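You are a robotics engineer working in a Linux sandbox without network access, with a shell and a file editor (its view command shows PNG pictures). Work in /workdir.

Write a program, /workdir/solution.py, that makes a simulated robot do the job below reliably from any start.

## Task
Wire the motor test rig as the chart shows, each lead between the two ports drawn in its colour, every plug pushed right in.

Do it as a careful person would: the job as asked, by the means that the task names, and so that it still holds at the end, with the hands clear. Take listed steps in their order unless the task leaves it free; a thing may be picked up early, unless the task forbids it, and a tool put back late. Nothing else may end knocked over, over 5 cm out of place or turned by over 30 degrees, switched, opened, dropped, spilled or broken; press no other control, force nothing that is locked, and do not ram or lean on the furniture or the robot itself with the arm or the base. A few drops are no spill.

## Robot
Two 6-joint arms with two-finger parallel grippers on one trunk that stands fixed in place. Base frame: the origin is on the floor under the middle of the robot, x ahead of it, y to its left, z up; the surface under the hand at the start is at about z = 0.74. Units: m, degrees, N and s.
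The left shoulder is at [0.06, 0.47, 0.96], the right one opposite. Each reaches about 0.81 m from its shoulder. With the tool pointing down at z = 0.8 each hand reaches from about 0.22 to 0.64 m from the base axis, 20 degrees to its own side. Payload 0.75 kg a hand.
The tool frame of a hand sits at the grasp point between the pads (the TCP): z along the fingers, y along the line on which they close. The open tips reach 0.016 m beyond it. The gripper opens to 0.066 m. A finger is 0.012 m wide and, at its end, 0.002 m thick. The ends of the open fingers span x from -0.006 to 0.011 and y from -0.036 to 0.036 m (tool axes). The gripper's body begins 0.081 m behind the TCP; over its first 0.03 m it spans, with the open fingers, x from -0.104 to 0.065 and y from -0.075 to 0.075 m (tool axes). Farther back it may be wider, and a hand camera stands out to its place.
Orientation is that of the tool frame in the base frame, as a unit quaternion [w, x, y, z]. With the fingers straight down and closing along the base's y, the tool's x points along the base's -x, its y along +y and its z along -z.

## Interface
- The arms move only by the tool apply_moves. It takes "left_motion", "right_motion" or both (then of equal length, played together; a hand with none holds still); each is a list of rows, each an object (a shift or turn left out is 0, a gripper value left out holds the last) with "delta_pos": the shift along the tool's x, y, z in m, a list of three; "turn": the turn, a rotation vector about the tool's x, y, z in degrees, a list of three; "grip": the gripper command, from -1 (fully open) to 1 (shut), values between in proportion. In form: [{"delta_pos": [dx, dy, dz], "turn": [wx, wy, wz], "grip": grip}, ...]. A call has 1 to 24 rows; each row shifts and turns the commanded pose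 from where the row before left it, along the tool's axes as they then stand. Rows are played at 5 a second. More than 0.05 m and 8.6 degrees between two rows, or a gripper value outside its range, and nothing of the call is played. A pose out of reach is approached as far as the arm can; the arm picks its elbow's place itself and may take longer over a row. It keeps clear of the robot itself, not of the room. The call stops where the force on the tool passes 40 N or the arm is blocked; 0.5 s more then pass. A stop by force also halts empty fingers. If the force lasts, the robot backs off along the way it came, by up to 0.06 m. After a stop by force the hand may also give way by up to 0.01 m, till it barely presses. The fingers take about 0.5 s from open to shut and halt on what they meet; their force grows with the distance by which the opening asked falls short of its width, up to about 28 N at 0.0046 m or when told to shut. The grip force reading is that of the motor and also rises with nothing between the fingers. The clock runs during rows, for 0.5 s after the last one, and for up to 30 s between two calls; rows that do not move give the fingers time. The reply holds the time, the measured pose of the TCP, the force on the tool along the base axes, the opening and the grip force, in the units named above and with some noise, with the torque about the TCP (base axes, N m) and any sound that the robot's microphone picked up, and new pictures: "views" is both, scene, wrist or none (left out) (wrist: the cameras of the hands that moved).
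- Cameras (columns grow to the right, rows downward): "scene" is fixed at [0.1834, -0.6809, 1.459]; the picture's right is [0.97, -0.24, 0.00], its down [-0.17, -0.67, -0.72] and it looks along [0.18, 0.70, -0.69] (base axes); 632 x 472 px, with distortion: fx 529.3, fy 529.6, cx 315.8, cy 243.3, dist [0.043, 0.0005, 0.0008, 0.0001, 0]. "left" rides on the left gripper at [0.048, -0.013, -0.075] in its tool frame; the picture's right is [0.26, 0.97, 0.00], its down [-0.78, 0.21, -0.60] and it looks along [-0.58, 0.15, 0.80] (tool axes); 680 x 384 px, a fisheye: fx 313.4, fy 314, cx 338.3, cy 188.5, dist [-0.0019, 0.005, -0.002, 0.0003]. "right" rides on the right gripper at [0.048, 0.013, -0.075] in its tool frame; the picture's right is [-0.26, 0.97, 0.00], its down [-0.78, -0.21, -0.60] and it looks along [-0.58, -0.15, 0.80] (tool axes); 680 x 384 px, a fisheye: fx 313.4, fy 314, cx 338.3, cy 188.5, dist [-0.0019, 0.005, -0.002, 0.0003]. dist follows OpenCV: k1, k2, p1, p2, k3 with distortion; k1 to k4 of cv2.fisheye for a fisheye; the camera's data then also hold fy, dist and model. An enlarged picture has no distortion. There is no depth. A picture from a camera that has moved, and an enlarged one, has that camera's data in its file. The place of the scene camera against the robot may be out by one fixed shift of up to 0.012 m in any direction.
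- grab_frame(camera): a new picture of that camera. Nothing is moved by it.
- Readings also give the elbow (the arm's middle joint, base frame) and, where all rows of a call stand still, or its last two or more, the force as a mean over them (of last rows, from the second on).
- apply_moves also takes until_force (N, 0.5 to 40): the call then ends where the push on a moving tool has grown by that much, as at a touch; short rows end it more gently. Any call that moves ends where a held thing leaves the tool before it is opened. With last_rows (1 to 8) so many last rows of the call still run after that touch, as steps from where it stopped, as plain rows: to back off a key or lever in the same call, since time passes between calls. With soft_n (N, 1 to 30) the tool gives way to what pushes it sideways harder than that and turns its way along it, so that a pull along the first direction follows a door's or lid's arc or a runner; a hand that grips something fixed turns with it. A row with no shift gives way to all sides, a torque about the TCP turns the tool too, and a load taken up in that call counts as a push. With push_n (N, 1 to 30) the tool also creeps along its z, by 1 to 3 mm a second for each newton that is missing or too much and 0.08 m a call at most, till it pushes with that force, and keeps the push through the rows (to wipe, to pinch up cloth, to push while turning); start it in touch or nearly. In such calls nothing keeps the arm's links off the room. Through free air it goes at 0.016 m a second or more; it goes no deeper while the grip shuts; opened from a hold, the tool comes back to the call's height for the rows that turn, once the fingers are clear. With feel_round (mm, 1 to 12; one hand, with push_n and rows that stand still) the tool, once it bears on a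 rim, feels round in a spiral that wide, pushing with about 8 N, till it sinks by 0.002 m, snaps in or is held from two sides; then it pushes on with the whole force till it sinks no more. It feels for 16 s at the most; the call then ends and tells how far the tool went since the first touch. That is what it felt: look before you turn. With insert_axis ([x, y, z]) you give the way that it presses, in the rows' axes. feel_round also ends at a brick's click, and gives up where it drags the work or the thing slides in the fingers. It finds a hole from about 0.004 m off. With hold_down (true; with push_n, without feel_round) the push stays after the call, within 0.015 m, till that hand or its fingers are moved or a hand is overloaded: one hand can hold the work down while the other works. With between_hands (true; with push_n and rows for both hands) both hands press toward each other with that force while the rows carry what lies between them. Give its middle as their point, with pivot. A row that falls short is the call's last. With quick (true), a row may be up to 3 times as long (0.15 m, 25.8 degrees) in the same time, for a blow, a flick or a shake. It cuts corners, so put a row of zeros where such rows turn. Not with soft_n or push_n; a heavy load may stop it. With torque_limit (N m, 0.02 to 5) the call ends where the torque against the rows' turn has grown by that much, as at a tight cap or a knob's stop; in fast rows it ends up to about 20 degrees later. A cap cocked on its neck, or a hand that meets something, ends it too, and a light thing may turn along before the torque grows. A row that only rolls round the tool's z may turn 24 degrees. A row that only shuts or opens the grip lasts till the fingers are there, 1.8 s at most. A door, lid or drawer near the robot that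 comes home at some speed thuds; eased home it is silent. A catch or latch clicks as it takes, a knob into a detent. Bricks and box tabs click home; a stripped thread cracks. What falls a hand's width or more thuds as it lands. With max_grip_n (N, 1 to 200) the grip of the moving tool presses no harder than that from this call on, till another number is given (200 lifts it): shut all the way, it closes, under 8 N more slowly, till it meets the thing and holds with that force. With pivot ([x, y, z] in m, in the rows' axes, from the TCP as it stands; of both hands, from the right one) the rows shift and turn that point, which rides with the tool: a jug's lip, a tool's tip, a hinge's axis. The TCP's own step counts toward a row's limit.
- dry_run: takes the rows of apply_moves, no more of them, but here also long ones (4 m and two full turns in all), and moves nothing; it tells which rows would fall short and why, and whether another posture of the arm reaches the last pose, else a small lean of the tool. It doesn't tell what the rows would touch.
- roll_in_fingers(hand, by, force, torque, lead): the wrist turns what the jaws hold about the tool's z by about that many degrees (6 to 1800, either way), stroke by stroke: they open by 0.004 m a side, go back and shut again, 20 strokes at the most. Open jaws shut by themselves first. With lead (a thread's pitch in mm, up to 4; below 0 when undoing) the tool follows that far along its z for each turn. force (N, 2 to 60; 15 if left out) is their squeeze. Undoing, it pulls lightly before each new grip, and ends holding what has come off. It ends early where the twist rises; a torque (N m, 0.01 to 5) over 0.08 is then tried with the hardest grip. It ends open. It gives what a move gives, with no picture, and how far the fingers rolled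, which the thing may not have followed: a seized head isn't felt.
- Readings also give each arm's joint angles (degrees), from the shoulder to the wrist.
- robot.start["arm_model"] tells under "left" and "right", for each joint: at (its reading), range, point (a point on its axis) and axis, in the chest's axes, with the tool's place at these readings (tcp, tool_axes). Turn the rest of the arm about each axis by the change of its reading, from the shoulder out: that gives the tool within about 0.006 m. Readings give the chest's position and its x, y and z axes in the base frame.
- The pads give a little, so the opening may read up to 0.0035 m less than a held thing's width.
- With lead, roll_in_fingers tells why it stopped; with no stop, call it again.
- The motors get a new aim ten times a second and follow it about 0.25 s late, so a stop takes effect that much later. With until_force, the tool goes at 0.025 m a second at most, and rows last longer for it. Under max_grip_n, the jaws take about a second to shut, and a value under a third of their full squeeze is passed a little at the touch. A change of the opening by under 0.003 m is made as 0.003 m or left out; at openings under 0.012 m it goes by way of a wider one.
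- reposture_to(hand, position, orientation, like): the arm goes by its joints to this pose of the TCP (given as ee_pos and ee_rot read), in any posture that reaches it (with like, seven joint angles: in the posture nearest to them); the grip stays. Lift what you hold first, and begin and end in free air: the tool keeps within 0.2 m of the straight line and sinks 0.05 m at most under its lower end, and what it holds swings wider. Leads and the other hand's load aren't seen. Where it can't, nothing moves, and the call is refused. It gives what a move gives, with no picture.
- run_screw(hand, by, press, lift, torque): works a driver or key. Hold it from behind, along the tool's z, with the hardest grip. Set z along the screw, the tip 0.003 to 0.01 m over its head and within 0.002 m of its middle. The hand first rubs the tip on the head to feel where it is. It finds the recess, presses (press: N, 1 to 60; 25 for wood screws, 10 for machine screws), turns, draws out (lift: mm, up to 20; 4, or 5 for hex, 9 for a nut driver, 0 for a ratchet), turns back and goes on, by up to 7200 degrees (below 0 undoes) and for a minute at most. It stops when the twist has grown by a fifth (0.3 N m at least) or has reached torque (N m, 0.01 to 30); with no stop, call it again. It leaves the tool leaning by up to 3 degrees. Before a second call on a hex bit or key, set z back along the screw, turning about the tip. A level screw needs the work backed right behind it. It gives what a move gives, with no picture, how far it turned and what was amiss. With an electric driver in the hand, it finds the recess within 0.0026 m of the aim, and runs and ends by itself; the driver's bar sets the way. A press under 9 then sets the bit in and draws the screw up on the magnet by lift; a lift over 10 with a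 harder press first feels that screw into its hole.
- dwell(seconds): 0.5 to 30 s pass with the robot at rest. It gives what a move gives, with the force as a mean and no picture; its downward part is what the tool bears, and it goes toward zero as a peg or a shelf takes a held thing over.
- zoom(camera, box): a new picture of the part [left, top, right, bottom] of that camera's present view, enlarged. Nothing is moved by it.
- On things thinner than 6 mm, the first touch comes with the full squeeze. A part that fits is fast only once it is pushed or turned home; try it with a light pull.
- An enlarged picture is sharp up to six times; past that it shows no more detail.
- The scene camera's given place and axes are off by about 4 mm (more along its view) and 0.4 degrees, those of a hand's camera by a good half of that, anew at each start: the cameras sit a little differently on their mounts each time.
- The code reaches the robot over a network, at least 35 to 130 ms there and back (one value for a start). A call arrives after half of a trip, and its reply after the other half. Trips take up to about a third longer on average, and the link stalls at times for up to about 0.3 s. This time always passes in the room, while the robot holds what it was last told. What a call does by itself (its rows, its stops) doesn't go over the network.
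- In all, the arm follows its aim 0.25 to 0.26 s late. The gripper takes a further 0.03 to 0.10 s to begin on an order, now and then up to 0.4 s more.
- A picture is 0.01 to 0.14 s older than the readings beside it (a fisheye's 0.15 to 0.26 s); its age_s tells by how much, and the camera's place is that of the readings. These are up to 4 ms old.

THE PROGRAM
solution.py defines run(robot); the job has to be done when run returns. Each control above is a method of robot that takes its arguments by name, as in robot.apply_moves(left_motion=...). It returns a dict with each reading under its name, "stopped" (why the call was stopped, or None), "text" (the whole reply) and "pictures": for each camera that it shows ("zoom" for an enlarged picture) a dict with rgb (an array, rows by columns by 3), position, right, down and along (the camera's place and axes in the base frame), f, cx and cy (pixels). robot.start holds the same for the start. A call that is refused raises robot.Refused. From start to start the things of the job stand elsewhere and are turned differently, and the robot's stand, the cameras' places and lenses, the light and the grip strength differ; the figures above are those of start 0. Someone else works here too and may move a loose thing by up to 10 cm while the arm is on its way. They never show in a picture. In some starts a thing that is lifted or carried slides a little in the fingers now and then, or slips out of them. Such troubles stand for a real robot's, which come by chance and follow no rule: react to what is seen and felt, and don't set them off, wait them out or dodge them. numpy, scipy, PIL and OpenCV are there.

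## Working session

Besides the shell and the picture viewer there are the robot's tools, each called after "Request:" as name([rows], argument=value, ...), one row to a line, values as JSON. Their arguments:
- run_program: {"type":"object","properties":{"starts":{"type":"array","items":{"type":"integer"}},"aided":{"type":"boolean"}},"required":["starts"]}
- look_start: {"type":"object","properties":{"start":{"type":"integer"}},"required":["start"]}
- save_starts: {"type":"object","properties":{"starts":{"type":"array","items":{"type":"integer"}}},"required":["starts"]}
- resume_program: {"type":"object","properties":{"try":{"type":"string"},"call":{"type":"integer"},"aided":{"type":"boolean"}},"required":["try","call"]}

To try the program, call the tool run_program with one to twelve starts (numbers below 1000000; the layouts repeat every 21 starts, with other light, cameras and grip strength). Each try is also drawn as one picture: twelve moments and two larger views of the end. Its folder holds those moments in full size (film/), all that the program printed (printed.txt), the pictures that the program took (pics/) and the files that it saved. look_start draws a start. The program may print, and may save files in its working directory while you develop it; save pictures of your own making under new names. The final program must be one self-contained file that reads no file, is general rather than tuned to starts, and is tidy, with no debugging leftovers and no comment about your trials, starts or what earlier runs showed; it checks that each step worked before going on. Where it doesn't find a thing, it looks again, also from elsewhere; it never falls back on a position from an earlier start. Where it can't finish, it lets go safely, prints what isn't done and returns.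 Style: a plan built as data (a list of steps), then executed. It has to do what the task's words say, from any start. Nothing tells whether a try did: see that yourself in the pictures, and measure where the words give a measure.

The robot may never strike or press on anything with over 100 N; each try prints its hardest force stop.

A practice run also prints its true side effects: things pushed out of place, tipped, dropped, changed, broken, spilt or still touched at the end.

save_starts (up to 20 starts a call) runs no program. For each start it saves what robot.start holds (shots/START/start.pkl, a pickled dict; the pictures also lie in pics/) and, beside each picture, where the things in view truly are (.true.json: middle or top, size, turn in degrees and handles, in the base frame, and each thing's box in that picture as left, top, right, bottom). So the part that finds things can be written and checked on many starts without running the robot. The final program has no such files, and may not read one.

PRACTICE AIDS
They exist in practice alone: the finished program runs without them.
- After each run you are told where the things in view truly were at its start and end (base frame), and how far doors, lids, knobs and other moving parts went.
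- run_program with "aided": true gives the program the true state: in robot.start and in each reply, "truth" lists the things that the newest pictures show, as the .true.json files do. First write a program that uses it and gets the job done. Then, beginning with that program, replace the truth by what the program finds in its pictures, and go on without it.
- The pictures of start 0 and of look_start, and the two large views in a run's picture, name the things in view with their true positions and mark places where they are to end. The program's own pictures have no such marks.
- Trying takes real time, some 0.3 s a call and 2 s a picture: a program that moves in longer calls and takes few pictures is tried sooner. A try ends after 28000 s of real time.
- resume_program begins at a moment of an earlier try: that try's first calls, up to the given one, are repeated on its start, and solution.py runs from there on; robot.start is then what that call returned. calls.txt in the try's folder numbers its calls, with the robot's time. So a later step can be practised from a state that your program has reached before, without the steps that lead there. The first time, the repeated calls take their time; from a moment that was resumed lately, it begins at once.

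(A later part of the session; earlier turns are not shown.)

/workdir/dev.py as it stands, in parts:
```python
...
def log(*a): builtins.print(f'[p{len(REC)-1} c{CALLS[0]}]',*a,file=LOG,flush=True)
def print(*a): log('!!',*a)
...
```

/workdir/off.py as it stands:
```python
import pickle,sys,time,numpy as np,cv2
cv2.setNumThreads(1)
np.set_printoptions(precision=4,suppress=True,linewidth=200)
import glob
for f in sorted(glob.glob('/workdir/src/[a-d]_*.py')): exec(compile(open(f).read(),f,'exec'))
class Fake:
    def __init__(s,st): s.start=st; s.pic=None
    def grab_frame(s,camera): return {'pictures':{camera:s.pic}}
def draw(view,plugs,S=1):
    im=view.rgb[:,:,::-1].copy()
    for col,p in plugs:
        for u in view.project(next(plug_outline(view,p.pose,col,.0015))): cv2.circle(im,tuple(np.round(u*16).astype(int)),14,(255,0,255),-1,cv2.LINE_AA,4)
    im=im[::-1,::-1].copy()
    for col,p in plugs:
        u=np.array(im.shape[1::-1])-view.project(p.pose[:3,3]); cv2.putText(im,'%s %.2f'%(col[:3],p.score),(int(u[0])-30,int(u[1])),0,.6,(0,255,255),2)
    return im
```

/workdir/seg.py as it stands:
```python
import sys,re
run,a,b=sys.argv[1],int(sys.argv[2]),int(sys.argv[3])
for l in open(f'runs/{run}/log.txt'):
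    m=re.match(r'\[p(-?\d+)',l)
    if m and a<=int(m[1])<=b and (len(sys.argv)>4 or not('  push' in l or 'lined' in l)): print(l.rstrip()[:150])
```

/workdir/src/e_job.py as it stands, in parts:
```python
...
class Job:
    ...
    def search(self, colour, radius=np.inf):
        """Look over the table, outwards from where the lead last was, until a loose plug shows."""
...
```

Request:
run_program(starts=[14,17,18,19,32,33,36,37])

```text
start 14: the program ran to its end; ended at 722 s after 432 calls; force stops 0; side effects: none; picture: runs/018_start14/film.png
truly, at the start (base frame, m): red test lead middle [0.301, 0.353, 0.743]; red plug middle [0.398, 0.428, 0.746], turned -65.0 degrees; red plug middle [0.421, 0.379, 0.746], turned -65.0 degrees; black test lead middle [0.307, 0.017, 0.745]; black plug middle [0.387, 0.112, 0.746], turned -53.0 degrees; black plug middle [0.417, 0.068, 0.746], turned -52.0 degrees; white test lead middle [0.264, -0.094, 0.743]; white plug middle [0.384, -0.118, 0.746], turned -114.0 degrees; white plug middle [0.362, -0.167, 0.746], turned -114.0 degrees; yellow test lead middle [0.296, 0.214, 0.743]; yellow plug middle [0.415, 0.247, 0.746], turned -87.0 degrees; yellow plug middle [0.417, 0.193, 0.746], turned -87.0 degrees; blue test lead middle [0.372, -0.315, 0.743]; blue plug middle [0.491, -0.283, 0.746], turned -88.0 degrees; blue plug middle [0.493, -0.337, 0.746], turned -88.0 degrees; green test lead middle [0.301, -0.005, 0.744]
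truly, at the end (base frame, m): red test lead middle [0.372, 0.198, 0.767]; red plug middle [0.477, 0.315, 0.785], turned -90.0 degrees; red plug middle [0.477, 0.105, 0.785], turned -90.0 degrees; black test lead middle [0.37, 0.179, 0.763]; black plug middle [0.477, 0.275, 0.785], turned -90.0 degrees; black plug middle [0.477, 0.072, 0.785], turned -90.0 degrees; white test lead middle [0.375, 0.115, 0.773]; white plug middle [0.476, 0.039, 0.785], turned 91.0 degrees; white plug middle [0.476, 0.18, 0.785], turned -90.0 degrees; yellow test lead middle [0.366, -0.069, 0.772]; yellow plug middle [0.477, 0.006, 0.785], turned -90.0 degrees; yellow plug middle [0.477, -0.142, 0.785], turned 90.0 degrees; blue test lead middle [0.365, -0.117, 0.769]; blue plug middle [0.477, -0.027, 0.785], turned -90.0 degrees; blue plug middle [0.477, -0.208, 0.785], turned -90.0 degrees; green test lead middle [0.361, -0.116, 0.763]
seated [0, 1, 2, 3, 4, 5, 6, 7, 8, 9, 10, 11]

start 17: the program ran to its end; ended at 742 s after 444 calls; force stops 0; side effects: none; picture: runs/018_start17/film.png
truly, at the start (base frame, m): red test lead middle [0.328, 0.321, 0.743]; red plug middle [0.437, 0.378, 0.746], turned -75.0 degrees; red plug middle [0.451, 0.326, 0.746], turned -75.0 degrees; black test lead middle [0.279, 0.027, 0.744]; black plug middle [0.399, 0.053, 0.746], turned -90.0 degrees; black plug middle [0.399, -0.001, 0.746], turned -91.0 degrees; white test lead middle [0.284, -0.129, 0.743]; white plug middle [0.403, -0.104, 0.746], turned -91.0 degrees; white plug middle [0.403, -0.158, 0.746], turned -91.0 degrees; yellow test lead middle [0.319, 0.191, 0.743]; yellow plug middle [0.408, 0.274, 0.746], turned -60.0 degrees; yellow plug middle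 [0.436, 0.228, 0.746], turned -60.0 degrees; blue test lead middle [0.337, -0.239, 0.743]; blue plug middle [0.46, -0.245, 0.746], turned -105.0 degrees; blue plug middle [0.446, -0.297, 0.746], turned -105.0 degrees; green test lead middle [0.359, 0.006, 0.743]
truly, at the end (base frame, m): red test lead middle [0.421, 0.211, 0.763]; red plug middle [0.526, 0.315, 0.785], turned -90.0 degrees; red plug middle [0.527, 0.105, 0.785], turned -90.0 degrees; black test lead middle [0.419, 0.173, 0.764]; black plug middle [0.526, 0.275, 0.785], turned -90.0 degrees; black plug middle [0.527, 0.072, 0.785], turned -90.0 degrees; white test lead middle [0.49, 0.135, 0.77]; white plug middle [0.526, 0.039, 0.785], turned -90.0 degrees; white plug middle [0.526, 0.18, 0.785], turned 90.0 degrees; yellow test lead middle [0.414, -0.068, 0.764]; yellow plug middle [0.527, 0.006, 0.785], turned -90.0 degrees; yellow plug middle [0.527, -0.142, 0.785], turned -90.0 degrees; blue test lead middle [0.415, -0.117, 0.768]; blue plug middle [0.526, -0.027, 0.785], turned -90.0 degrees; blue plug middle [0.527, -0.208, 0.785], turned -90.0 degrees; green test lead middle [0.411, -0.117, 0.763]
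seated [0, 1, 2, 3, 4, 5, 6, 7, 8, 9, 10, 11]

start 18: the program ran to its end; ended at 809 s after 493 calls; force stops 0; side effects: none; picture: runs/018_start18/film.png
truly, at the start (base frame, m): red test lead middle [0.349, 0.412, 0.743]; red plug middle [0.466, 0.374, 0.746], turned -121.0 degrees; red plug middle [0.438, 0.328, 0.746], turned -121.0 degrees; black test lead middle [0.354, 0.052, 0.743]; black plug middle [0.469, 0.096, 0.746], turned -82.0 degrees; black plug middle [0.476, 0.043, 0.746], turned -82.0 degrees; white test lead middle [0.282, -0.172, 0.744]; white plug middle [0.408, -0.145, 0.746], turned -89.0 degrees; white plug middle [0.392, -0.203, 0.746], turned -89.0 degrees; yellow test lead middle [0.354, 0.226, 0.743]; yellow plug middle [0.477, 0.233, 0.746], turned -99.0 degrees; yellow plug middle [0.468, 0.18, 0.746], turned -99.0 degrees; blue test lead middle [0.353, -0.186, 0.743]; blue plug middle [0.474, -0.163, 0.746], turned -92.0 degrees; blue plug middle [0.472, -0.217, 0.746], turned -91.0 degrees; green test lead middle [0.313, -0.023, 0.743]
truly, at the end (base frame, m): red test lead middle [0.419, 0.16, 0.767]; red plug middle [0.527, 0.265, 0.785], turned -90.0 degrees; red plug middle [0.525, 0.055, 0.785], turned -90.0 degrees; black test lead middle [0.419, 0.121, 0.766]; black plug middle [0.527, 0.225, 0.785], turned 83.0 degrees; black plug middle [0.526, 0.022, 0.785], turned -90.0 degrees; white test lead middle [0.413, 0.059, 0.763]; white plug middle [0.526, 0.13, 0.785], turned -90.0 degrees; white plug middle [0.526, -0.011, 0.785], turned -90.0 degrees; yellow test lead middle [0.492, -0.153, 0.777]; yellow plug middle [0.527, -0.044, 0.785], turned 90.0 degrees; yellow plug middle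 [0.526, -0.192, 0.785], turned -175.0 degrees; blue test lead middle [0.417, -0.167, 0.763]; blue plug middle [0.527, -0.077, 0.785], turned -90.0 degrees; blue plug middle [0.526, -0.258, 0.785], turned -90.0 degrees; green test lead middle [0.41, -0.168, 0.763]
seated [0, 1, 2, 3, 4, 5, 6, 7, 8, 9, 10, 11]

start 19: the program ran to its end; ended at 764 s after 468 calls; force stops 0; side effects: none; picture: runs/018_start19/film.png
truly, at the start (base frame, m): red test lead middle [0.339, 0.352, 0.743]; red plug middle [0.439, 0.425, 0.746], turned -67.0 degrees; red plug middle [0.46, 0.375, 0.746], turned -67.0 degrees; black test lead middle [0.29, 0.097, 0.743]; black plug middle [0.409, 0.123, 0.746], turned -90.0 degrees; black plug middle [0.409, 0.069, 0.746], turned -90.0 degrees; white test lead middle [0.296, -0.102, 0.744]; white plug middle [0.406, -0.062, 0.746], turned -90.0 degrees; white plug middle [0.423, -0.128, 0.746], turned -90.0 degrees; yellow test lead middle [0.357, 0.246, 0.743]; yellow plug middle [0.478, 0.271, 0.746], turned -91.0 degrees; yellow plug middle [0.476, 0.217, 0.746], turned -91.0 degrees; blue test lead middle [0.251, -0.288, 0.742]; blue plug middle [0.335, -0.198, 0.746], turned -56.0 degrees; blue plug middle [0.365, -0.243, 0.746], turned -56.0 degrees; green test lead middle [0.37, -0.059, 0.743]
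truly, at the end (base frame, m): red test lead middle [0.419, 0.21, 0.769]; red plug middle [0.527, 0.315, 0.785], turned -90.0 degrees; red plug middle [0.527, 0.105, 0.785], turned -90.0 degrees; black test lead middle [0.42, 0.173, 0.764]; black plug middle [0.527, 0.275, 0.785], turned -90.0 degrees; black plug middle [0.527, 0.072, 0.785], turned -90.0 degrees; white test lead middle [0.413, 0.115, 0.765]; white plug middle [0.526, 0.18, 0.785], turned -90.0 degrees; white plug middle [0.526, 0.039, 0.785], turned -91.0 degrees; yellow test lead middle [0.43, -0.067, 0.766]; yellow plug middle [0.527, -0.142, 0.785], turned -90.0 degrees; yellow plug middle [0.527, 0.006, 0.785], turned -90.0 degrees; blue test lead middle [0.434, -0.116, 0.77]; blue plug middle [0.526, -0.208, 0.785], turned -90.0 degrees; blue plug middle [0.527, -0.027, 0.785], turned -90.0 degrees; green test lead middle [0.412, -0.121, 0.76]
seated [0, 1, 2, 3, 4, 5, 6, 7, 8, 9, 10, 11]

start 32: the program ran to its end; ended at 800 s after 460 calls; force stops 0; side effects: none; picture: runs/018_start32/film.png
truly, at the start (base frame, m): red test lead middle [0.271, 0.429, 0.743]; red plug middle [0.388, 0.47, 0.746], turned -83.0 degrees; red plug middle [0.392, 0.416, 0.746], turned -78.0 degrees; black test lead middle [0.362, 0.147, 0.743]; black plug middle [0.47, 0.206, 0.746], turned -74.0 degrees; black plug middle [0.485, 0.154, 0.746], turned -74.0 degrees; white test lead middle [0.362, -0.063, 0.743]; white plug middle [0.465, 0.002, 0.746], turned -71.0 degrees; white plug middle [0.483, -0.049, 0.746], turned -71.0 degrees; yellow test lead middle [0.354, 0.377, 0.744]; yellow plug middle [0.474, 0.386, 0.746], turned -98.0 degrees; yellow plug middle [0.471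, 0.337, 0.746], turned -97.0 degrees; blue test lead middle [0.329, -0.206, 0.743]; blue plug middle [0.406, -0.11, 0.746], turned -51.0 degrees; blue plug middle [0.439, -0.153, 0.746], turned -51.0 degrees; green test lead middle [0.349, 0.049, 0.743]
truly, at the end (base frame, m): red test lead middle [0.419, 0.31, 0.765]; red plug middle [0.526, 0.415, 0.785], turned -90.0 degrees; red plug middle [0.526, 0.205, 0.785], turned -90.0 degrees; black test lead middle [0.419, 0.274, 0.764]; black plug middle [0.527, 0.375, 0.785], turned -90.0 degrees; black plug middle [0.526, 0.172, 0.785], turned -90.0 degrees; white test lead middle [0.413, 0.209, 0.764]; white plug middle [0.526, 0.28, 0.785], turned -90.0 degrees; white plug middle [0.526, 0.139, 0.785], turned -90.0 degrees; yellow test lead middle [0.421, 0.039, 0.76]; yellow plug middle [0.527, -0.042, 0.785], turned -90.0 degrees; yellow plug middle [0.527, 0.106, 0.785], turned -89.0 degrees; blue test lead middle [0.43, -0.018, 0.773]; blue plug middle [0.526, -0.108, 0.785], turned -90.0 degrees; blue plug middle [0.527, 0.073, 0.785], turned -90.0 degrees; green test lead middle [0.411, -0.017, 0.763]
seated [0, 1, 2, 3, 4, 5, 6, 7, 8, 9, 10, 11]

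start 33: the program ran to its end; ended at 906 s after 523 calls; force stops 0; side effects: none; picture: runs/018_start33/film.png
truly, at the start (base frame, m): red test lead middle [0.269, 0.25, 0.744]; red plug middle [0.346, 0.346, 0.746], turned -51.0 degrees; red plug middle [0.378, 0.305, 0.746], turned -54.0 degrees; black test lead middle [0.259, 0.139, 0.743]; black plug middle [0.382, 0.126, 0.746], turned -109.0 degrees; black plug middle [0.364, 0.075, 0.746], turned -109.0 degrees; white test lead middle [0.272, -0.137, 0.743]; white plug middle [0.383, -0.085, 0.746], turned -78.0 degrees; white plug middle [0.394, -0.138, 0.746], turned -78.0 degrees; yellow test lead middle [0.318, 0.212, 0.744]; yellow plug middle [0.441, 0.222, 0.746], turned -98.0 degrees; yellow plug middle [0.431, 0.168, 0.746], turned -98.0 degrees; blue test lead middle [0.378, -0.284, 0.743]; blue plug middle [0.499, -0.262, 0.746], turned -93.0 degrees; blue plug middle [0.497, -0.316, 0.746], turned -93.0 degrees; green test lead middle [0.311, 0.052, 0.743]
truly, at the end (base frame, m): red test lead middle [0.376, 0.212, 0.772]; red plug middle [0.477, 0.315, 0.785], turned 75.0 degrees; red plug middle [0.477, 0.105, 0.785], turned 90.0 degrees; black test lead middle [0.369, 0.174, 0.763]; black plug middle [0.476, 0.275, 0.785], turned -90.0 degrees; black plug middle [0.476, 0.072, 0.785], turned -90.0 degrees; white test lead middle [0.377, 0.11, 0.766]; white plug middle [0.476, 0.039, 0.785], turned -91.0 degrees; white plug middle [0.475, 0.18, 0.785], turned -90.0 degrees; yellow test lead middle [0.364, -0.067, 0.763]; yellow plug middle [0.477, 0.006, 0.785], turned -90.0 degrees; yellow plug middle [0.477, -0.142, 0.785], turned -90.0 degrees;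 blue test lead middle [0.366, -0.123, 0.767]; blue plug middle [0.477, -0.027, 0.785], turned -90.0 degrees; blue plug middle [0.476, -0.208, 0.785], turned -90.0 degrees; green test lead middle [0.362, -0.118, 0.762]
seated [0, 1, 2, 3, 4, 5, 6, 7, 8, 9, 10, 11]

start 36: the program ran to its end; ended at 952 s after 527 calls; force stops 0; side effects: none; picture: runs/018_start36/film.png
truly, at the start (base frame, m): red test lead middle [0.34, 0.374, 0.744]; red plug middle [0.431, 0.436, 0.746], turned -77.0 degrees; red plug middle [0.474, 0.392, 0.746], turned -72.0 degrees; black test lead middle [0.366, 0.136, 0.743]; black plug middle [0.476, 0.191, 0.746], turned -76.0 degrees; black plug middle [0.489, 0.139, 0.746], turned -76.0 degrees; white test lead middle [0.341, -0.038, 0.743]; white plug middle [0.455, -0.075, 0.746], turned -119.0 degrees; white plug middle [0.433, -0.119, 0.746], turned -121.0 degrees; yellow test lead middle [0.347, 0.34, 0.744]; yellow plug middle [0.474, 0.34, 0.746], turned -97.0 degrees; yellow plug middle [0.454, 0.291, 0.746], turned -103.0 degrees; blue test lead middle [0.376, -0.185, 0.743]; blue plug middle [0.49, -0.231, 0.746], turned -124.0 degrees; blue plug middle [0.459, -0.275, 0.746], turned -124.0 degrees; green test lead middle [0.339, 0.047, 0.743]
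truly, at the end (base frame, m): red test lead middle [0.42, 0.264, 0.768]; red plug middle [0.526, 0.365, 0.785], turned -90.0 degrees; red plug middle [0.527, 0.155, 0.785], turned -139.0 degrees; black test lead middle [0.42, 0.221, 0.762]; black plug middle [0.527, 0.325, 0.785], turned -89.0 degrees; black plug middle [0.527, 0.122, 0.785], turned -90.0 degrees; white test lead middle [0.413, 0.16, 0.763]; white plug middle [0.526, 0.23, 0.785], turned -90.0 degrees; white plug middle [0.526, 0.089, 0.785], turned -90.0 degrees; yellow test lead middle [0.414, -0.013, 0.762]; yellow plug middle [0.527, 0.056, 0.785], turned -90.0 degrees; yellow plug middle [0.527, -0.092, 0.785], turned -90.0 degrees; blue test lead middle [0.422, -0.08, 0.776]; blue plug middle [0.526, 0.023, 0.785], turned 90.0 degrees; blue plug middle [0.526, -0.158, 0.785], turned -90.0 degrees; green test lead middle [0.411, -0.066, 0.763]
seated [0, 1, 2, 3, 4, 5, 6, 7, 8, 9, 10, 11]

start 37: the program ran to its end; ended at 757 s after 450 calls; force stops 0; side effects: none; picture: runs/018_start37/film.png
truly, at the start (base frame, m): red test lead middle [0.371, 0.294, 0.743]; red plug middle [0.491, 0.32, 0.746], turned -90.0 degrees; red plug middle [0.49, 0.266, 0.746], turned -91.0 degrees; black test lead middle [0.357, 0.164, 0.744]; black plug middle [0.424, 0.062, 0.746], turned -155.0 degrees; black plug middle [0.394, 0.051, 0.746], turned -151.0 degrees; white test lead middle [0.336, -0.172, 0.743]; white plug middle [0.457, -0.164, 0.746], turned -99.0 degrees; white plug middle [0.449, -0.218, 0.746], turned -99.0 degrees; yellow test lead middle [0.35, 0.178, 0.745]; yellow plug middle [0.447, 0.255, 0.746], turned -65.0 degrees; yellow plug middle [0.481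, 0.173, 0.748], turned -84.0 degrees; blue test lead middle [0.37, -0.34, 0.743]; blue plug middle [0.471, -0.27, 0.746], turned -68.0 degrees; blue plug middle [0.492, -0.32, 0.746], turned -68.0 degrees; green test lead middle [0.343, -0.013, 0.743]
truly, at the end (base frame, m): red test lead middle [0.42, 0.159, 0.765]; red plug middle [0.527, 0.265, 0.785], turned -90.0 degrees; red plug middle [0.527, 0.055, 0.785], turned -90.0 degrees; black test lead middle [0.419, 0.123, 0.763]; black plug middle [0.527, 0.225, 0.785], turned -90.0 degrees; black plug middle [0.526, 0.022, 0.785], turned -90.0 degrees; white test lead middle [0.431, 0.067, 0.766]; white plug middle [0.526, -0.011, 0.785], turned -91.0 degrees; white plug middle [0.526, 0.13, 0.785], turned -89.0 degrees; yellow test lead middle [0.412, -0.115, 0.766]; yellow plug middle [0.526, -0.192, 0.785], turned 90.0 degrees; yellow plug middle [0.526, -0.044, 0.785], turned 90.0 degrees; blue test lead middle [0.415, -0.166, 0.768]; blue plug middle [0.527, -0.077, 0.785], turned -90.0 degrees; blue plug middle [0.526, -0.258, 0.785], turned -90.0 degrees; green test lead middle [0.411, -0.167, 0.763]
seated [0, 1, 2, 3, 4, 5, 6, 7, 8, 9, 10, 11]
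```

```bash
cd /workdir && python3 summ.py 018 500; python3 ends.py 018; cat ends.py
```

```text
018_start14 end 721.7 s, 137 pics, 431 calls seated 12
   bla: *16 s1 *13 | whi: P@38 s1 *16 s4 *13 | gre: *13x2 | yel: *16 s1 *13 | red: *16x2 | blu: *16 *13 | gre: !! All leads are wired as the chart shows.@137
018_start17 end 741.5 s, 142 pics, 443 calls seated 12
   whi: P@23 *13x2 | gre: *13 *16 | yel: *13x2 | red: *16x2 | bla: s4 *13 *19 | blu: *13 *19 | gre: !! All leads are wired as the chart shows.@142
018_start18 end 808.6 s, 156 pics, 492 calls seated 12
   bla: *13 *25 | whi: *13 M@49 *13 | blu: *22 *16 | gre: *13x2 | yel: P@99 *13 s4 bad@119 *16 | red: *16x2 | gre: !! All leads are wired as the chart shows.@156
018_start19 end 764.4 s, 144 pics, 467 calls seated 12
   bla: *16 *13 | whi: *13 s4 *16 | gre: *16 *13 | yel: thud@73 SLIP@73 nsif@78 *13 M@89 s5 *19 | red: *13 *16 | blu: *13 *25 | gre: !! All leads are wired as the chart shows.@144
018_start32 end 800.1 s, 144 pics, 459 calls seated 12
   bla: *16 *13 | whi: *13x2 | gre: *13x2 | yel: s2 bad@76 *16 *13 | red: *16 s2 *16 | blu: *16 M@120 *13 | gre: !! All leads are wired as the chart shows.@144
018_start33 end 906.3 s, 155 pics, 522 calls seated 12
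   bla: *16 *13 | whi: P@37 *13 s5 cl14.8@55 cl15.4@58 s2 cl15.3@61 AFRESH@62 pop@65 *13x2 | gre: *16 *13 | yel: *13 s1 *25 | red: *16x2 | blu: *16 s5 bad@136 *19 | gre: !! All leads are wired as the chart shows.@155
018_start36 end 951.5 s, 163 pics, 526 calls seated 12
   bla: *16x2 | whi: thud@40 SLIP@40 s4 *13 mv *13 | gre: *16x2 | yel: *13 M@84 *16 | red: *16 *13 | blu: *16 M@124 gone@126 AFRESH@135 pop@138 *13 s1 *19 | gre: !! All leads are wired as the chart shows.@163
018_start37 end 756.8 s, 144 pics, 449 calls seated 12
   whi: *13 M@31 *13 | gre: *16x2 | yel: P@62 s4 *13 s1 *13 | bla: *16 *13 | red: *13 *19 | blu: *13 *16 | gre: !! All leads are wired as the chart shows.@144
import sys,glob,cv2
from plot import grid as G
ims=[]
for f in sorted(glob.glob(f'runs/{sys.argv[1]}*/end.png')):
    im=cv2.imread(f); im=cv2.resize(im,(600,450),interpolation=cv2.INTER_AREA); cv2.putText(im,f.split('/')[1],(5,20),0,.6,(0,255,255),2); ims.append(im)
G(ims,3,'v/a.png')
```

View /workdir/v/a.png

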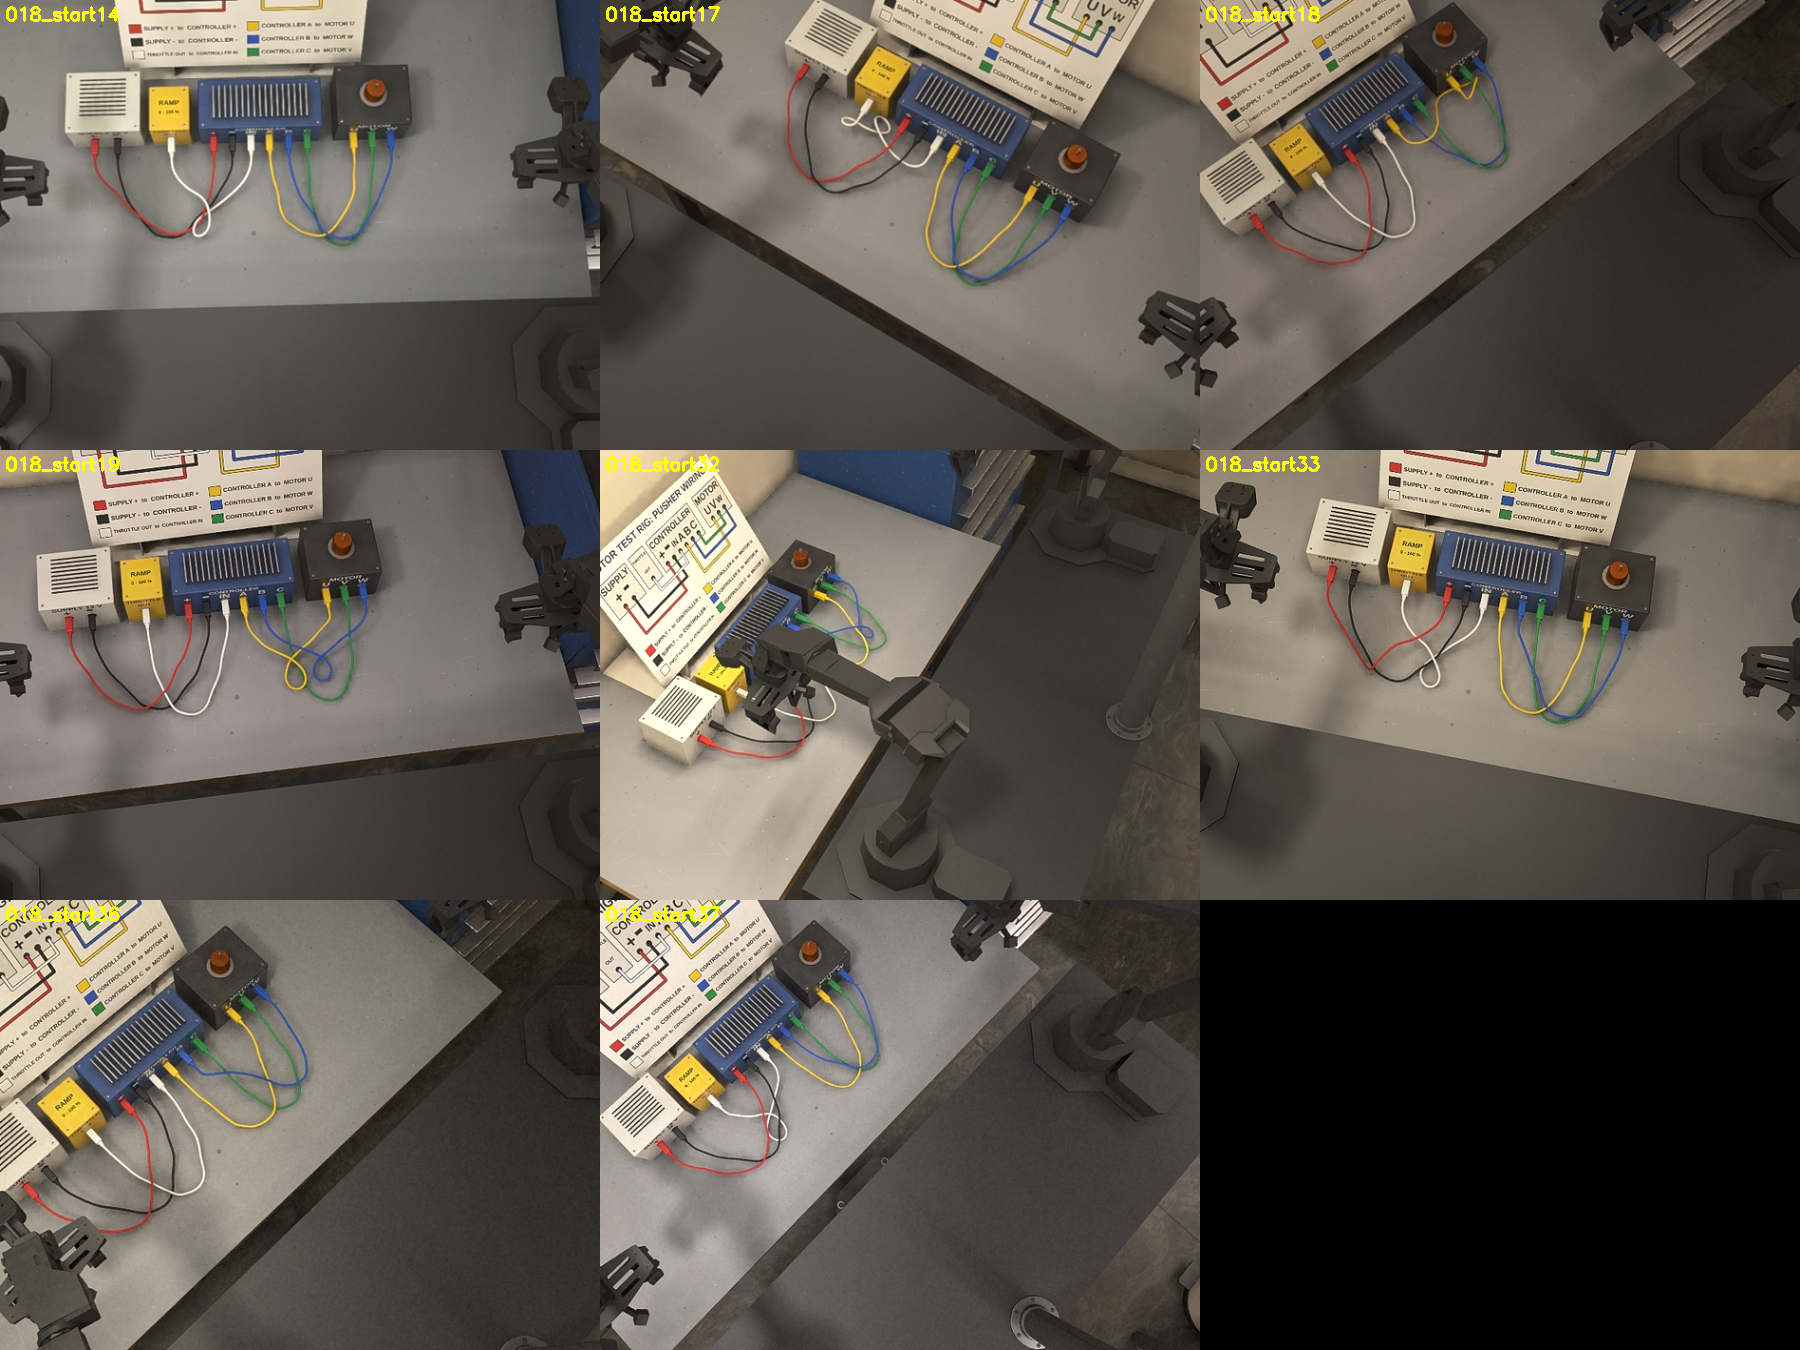

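```bash
cd /workdir && ls runs/018_start18 | head -20; grep -n "=== wire red" -A22 runs/018_start18/log.txt | cut -c1-170 | head -40; grep inspect runs/018_start18/log.txt | tail -12; python3 - <<'EOF'
import glob,re,numpy as np
g=[]
for f in glob.glob('runs/01[5-8]*/log.txt'):
    last={}
    for l in open(f):
        m=re.search(r'inspect \[\s*(\S+).*port (\d+)',l)
        if m: last[int(m[2])]=float(m[1])
    g+=[(v,f.split('/')[1],p) for p,v in last.items()]
g.sort(); print(g[:14]); print(np.percentile([x[0] for x in g],[5,25,50,75,95]))
EOF
```

```text
calls.txt
end.png
film
film.png
log.txt
pics
printed.txt
rec.pkl
solution.py
140:[p128 c411] === wire red
141-[p129 c414] found [439.5 330.4 743.8] -31; [467.7 376.8 744.1] -31;
142-[p130 c416] pick left 15 0 0.5 [439.5 330.4 743.8] -31
143-[p133 c425]  hold [ 1.   0.3 13.4] [ 0.  15.1 -0. ] 0.011 0.83
144-[p133 c425] hoist left [370.6 215.  746. ] 65 -1.0 0
145-[p133 c428] plug_in 3
146-[p137 c437]  lined tip [-2.4 -0.8 -0.1] rot [-12.3  -0.   -0.1] F [-8.  6.  1.]  [ 1.1  0.3 13.3] [ 0.  15.   0.2] 0.77 [3]
147-[p137 c438]   push 3 tip [ 5.5 -0.4 -1. ] rot [-11.9   0.6   0.3] F [-14.  10.  -1.] 
148-[p137 c439]   push 13 tip [13.5 -0.3 -0.7] rot [-11.7   0.1   0.5] F [  2. -13.  -6.] 
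149-[p137 c440]   push 16 tip [16.1  0.2 -0.7] rot [-12.   -0.4   0. ] F [  8. -22.  -8.] snap
150-[p137 c441]   push 0 tip [16.   0.8 -0.2] rot [-12.2  -0.5   0.2] F [ 14. -13.  -5.] 
151-[p138 c444]  inspect [-1.1  0.3 -0.3] 0.66 port 3 [3]
152-[p139 c446] found [392.4 231.  744.5] 63;
153-[p139 c446] pick left 20 0 0.0 [392.4 231.  744.5] 63
154-[p142 c455]  hold [ 1.1  0.2 13.6] [ 0.1 20.2  0.4] 0.011 0.82
155-[p142 c455] plug_in 0
156-[p144 c460]  lined tip [-7.2 -0.3 -0.1] rot [-0.   0.   0.2] F [-9.  4.  1.]  [ 1.1  0.3 13.6] [ 0.1 20.1  0.1] 0.87 [0]
157-[p144 c461]   push 3 tip [ 6.2  0.4 -0.9] rot [0.1 0.4 0.1] F [-15.   4.   0.] 
158-[p144 c462]   push 13 tip [14.4  0.2 -0.9] rot [-0.   0.4  0.2] F [  1.  -7. -10.] 
159-[p144 c463]   push 16 tip [16.8  0.2  0.6] rot [-0.  -0.   0.1] F [  1.  -8. -10.] snap
160-[p144 c464]   push 0 tip [16.7  0.6  0.9] rot [-0.1  0.1 -0. ] F [ 6. -4. -5.] 
161-[p145 c467]  inspect [ 0.2  0.2 -0.5] 0.67 port 0 [0]
162:[p145 c467] === wire red
163-[p146 c469]  inspect [-1.2  0.2 -0.3] 0.73 port 3 [3]
164-[p146 c469] === wire black
165-[p147 c471]  inspect [-0.1 -0.  -0.3] 0.61 port 1 [1]
166-[p148 c473]  inspect [-0.7  0.1 -0.5] 0.57 port 4 [4]
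167-[p148 c473] === wire white
168-[p149 c475]  inspect [-0.   0.1 -0.3] 0.74 port 2 [2]
169-[p150 c478]  inspect [2.3 0.4 0.2] 0.78 port 5 []
170-[p150 c478] === wire yellow
171-[p151 c480]  inspect [ 1.1 -0.6 -0.5] 0.75 port 6 []
172-[p152 c482]  inspect [ 0.1 -0.5 -0.3] 0.72 port 9 []
173-[p152 c482] === wire blue
174-[p153 c484]  inspect [ 0.3  0.1 -0.6] 0.69 port 7 [7]
175-[p154 c486]  inspect [-1.1  0.  -0.5] 0.76 port 11 []
176-[p154 c486] === wire green
177-[p155 c488]  inspect [-0.3  0.  -0.6] 0.68 port 8 [8]
178-[p156 c490]  inspect [-0.8  0.1 -0.4] 0.64 port 10 [10]
179:[p156 c490] === wire red
[p145 c467]  inspect [ 0.2  0.2 -0.5] 0.67 port 0 [0]
[p146 c469]  inspect [-1.2  0.2 -0.3] 0.73 port 3 [3]
[p147 c471]  inspect [-0.1 -0.  -0.3] 0.61 port 1 [1]
[p148 c473]  inspect [-0.7  0.1 -0.5] 0.57 port 4 [4]
[p149 c475]  inspect [-0.   0.1 -0.3] 0.74 port 2 [2]
[p150 c478]  inspect [2.3 0.4 0.2] 0.78 port 5 []
[p151 c480]  inspect [ 1.1 -0.6 -0.5] 0.75 port 6 []
[p152 c482]  inspect [ 0.1 -0.5 -0.3] 0.72 port 9 []
[p153 c484]  inspect [ 0.3  0.1 -0.6] 0.69 port 7 [7]
[p154 c486]  inspect [-1.1  0.  -0.5] 0.76 port 11 []
[p155 c488]  inspect [-0.3  0.  -0.6] 0.68 port 8 [8]
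[p156 c490]  inspect [-0.8  0.1 -0.4] 0.64 port 10 [10]
[(-1.7, '016_start0', 10), (-1.6, '015_start6', 11), (-1.4, '016_start1', 9), (-1.4, '016_start9', 6), (-1.2, '015_start4', 11), (-1.2, '016_start2', 10), (-1.2, '018_start18', 3), (-1.1, '016_start7', 8), (-1.1, '018_start18', 11), (-1.0, '018_start36', 11), (-0.9, '016_start8', 2), (-0.9, '018_start37', 4), (-0.8, '018_start18', 10), (-0.8, '018_start32', 0)]
[-0.805 -0.2    0.2    0.5    1.21 ]
```

```bash
cd /workdir && python3 seg.py 018_start19 68 96; python3 seg.py 018_start36 118 140; python3 rec.py 018_start19 4 0.6 72:81,88,89
```

```text
[p68 c210]  inspect [ 0.1 -0.2 -0.2] 0.69 port 8 [7]
[p68 c210] === wire yellow
[p69 c213] found [465.  220.9 744.9] -1; [465.8 275.3 744.8] -0;
[p70 c215] pick left 25 0 -0.1 [465.  220.9 744.9] -1
[p73 c224]  hold [ 1.8  0.3 14. ] [-0.1 24.6  0.2] 0.0107 0.84
[p73 c224] hoist left [362.2 -50.  746. ] -65 1.0 0
[p73 c225] heard thud
[p73 c225] !! yellow lead: the left arm was stopped: stopped in row 9 (left hand): the held thing left the tool; the commanded pose is now the measure
[p74 c232] found [492.6 226.7 745.3] 20; [469.2 276.7 745.5] 14;
[p75 c234] pick left 25 0 -0.3 [469.2 276.7 745.5] 14
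[p78 c243] !! yellow lead: the yellow plug is not seen in the fingers
[p79 c249] found [492.6 226.8 745.2] 20;
[p80 c251] pick left 25 -8 0.8 [492.6 226.8 745.2] 20
[p83 c261]  hold [ 1.7  0.3 15.8] [-0.4 25.2  0.5] 0.0109 0.78
[p83 c261] hoist left [362.3 -50.  746. ] -65 1.0 0
[p83 c264] plug_in 6
[p88 c279]  inspect [ 0.1  0.1 -0. ] 0.74 port 6 [7]
[p89 c282] found [371.7 -79.6 745.2] -105;
[p89 c282] move_over
[p90 c285] pick left 30 0 1.1 [371.7 -79.6 745.2] -105
[p91 c287]  style 5
[p93 c294]  hold [10.7  0.3 14.7] [-0.1 31.2  0.2] 0.0107 0.79
[p93 c294] lay_down [312.3 -62.5 746. ] -38
[p94 c301] found [314.  -65.2 745.5] -94;
[p94 c301] pick right 25 0 0.9 [314.  -65.2 745.5] -94
[p119 c400]  inspect [ 0.2  0.4 -0. ] 0.72 port 11 []
[p124 c411] found [367.7 -36.1 745. ] -151;
[p124 c411] move_over
[p125 c414] pick right 10 0 1.5 [367.7 -36.1 745. ] -151
[p126 c417] !! blue lead: the blue plug is not where it was seen
[p135 c437] found
[p135 c437] start_afresh
[p137 c442]  inspect [-0.4  0.5 -0.4] 0.75 port 11 []
[p138 c453] heard pop
[p138 c453] hoist right [354.3  51.3 746. ] 65 -1.0 0
[p138 c456] plug_in 11
```

View /workdir/v/a.png

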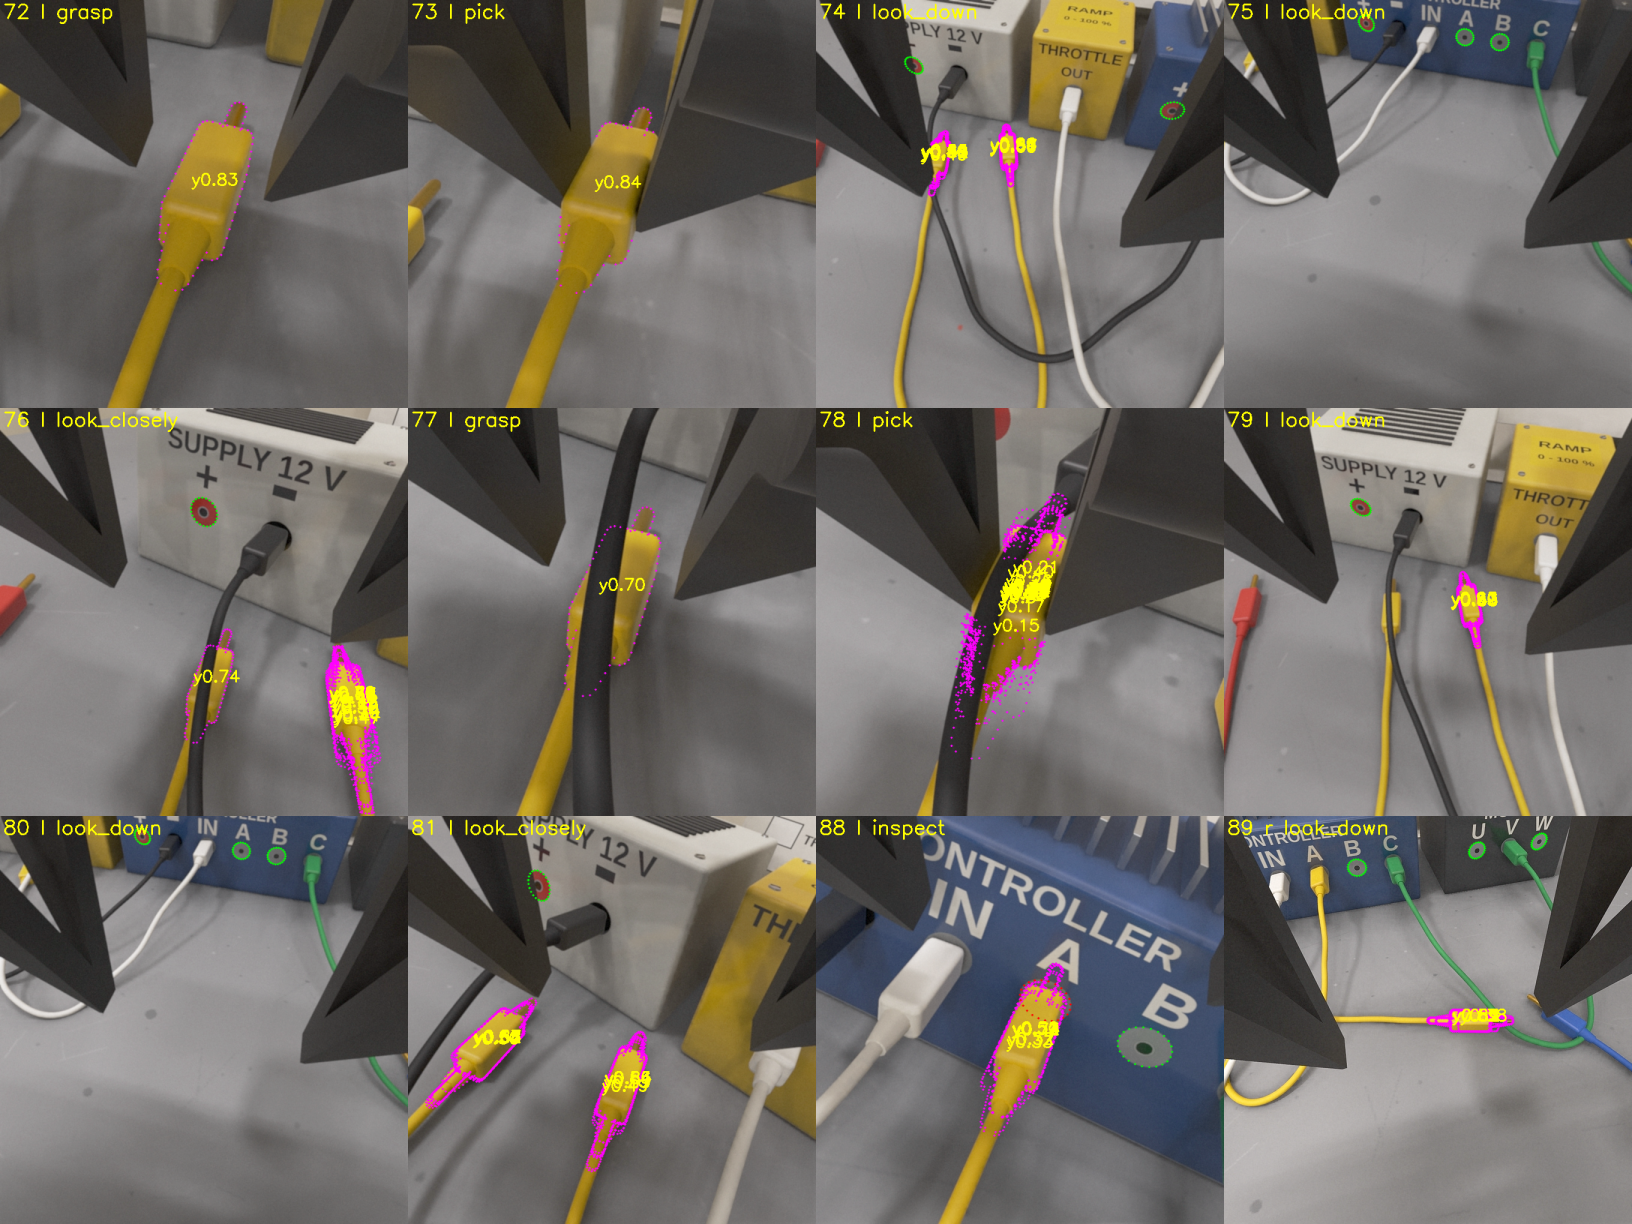

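```bash
cd /workdir && python3 rec.py 018_start36 4 0.6 120:131
```

```text
(no output)
```

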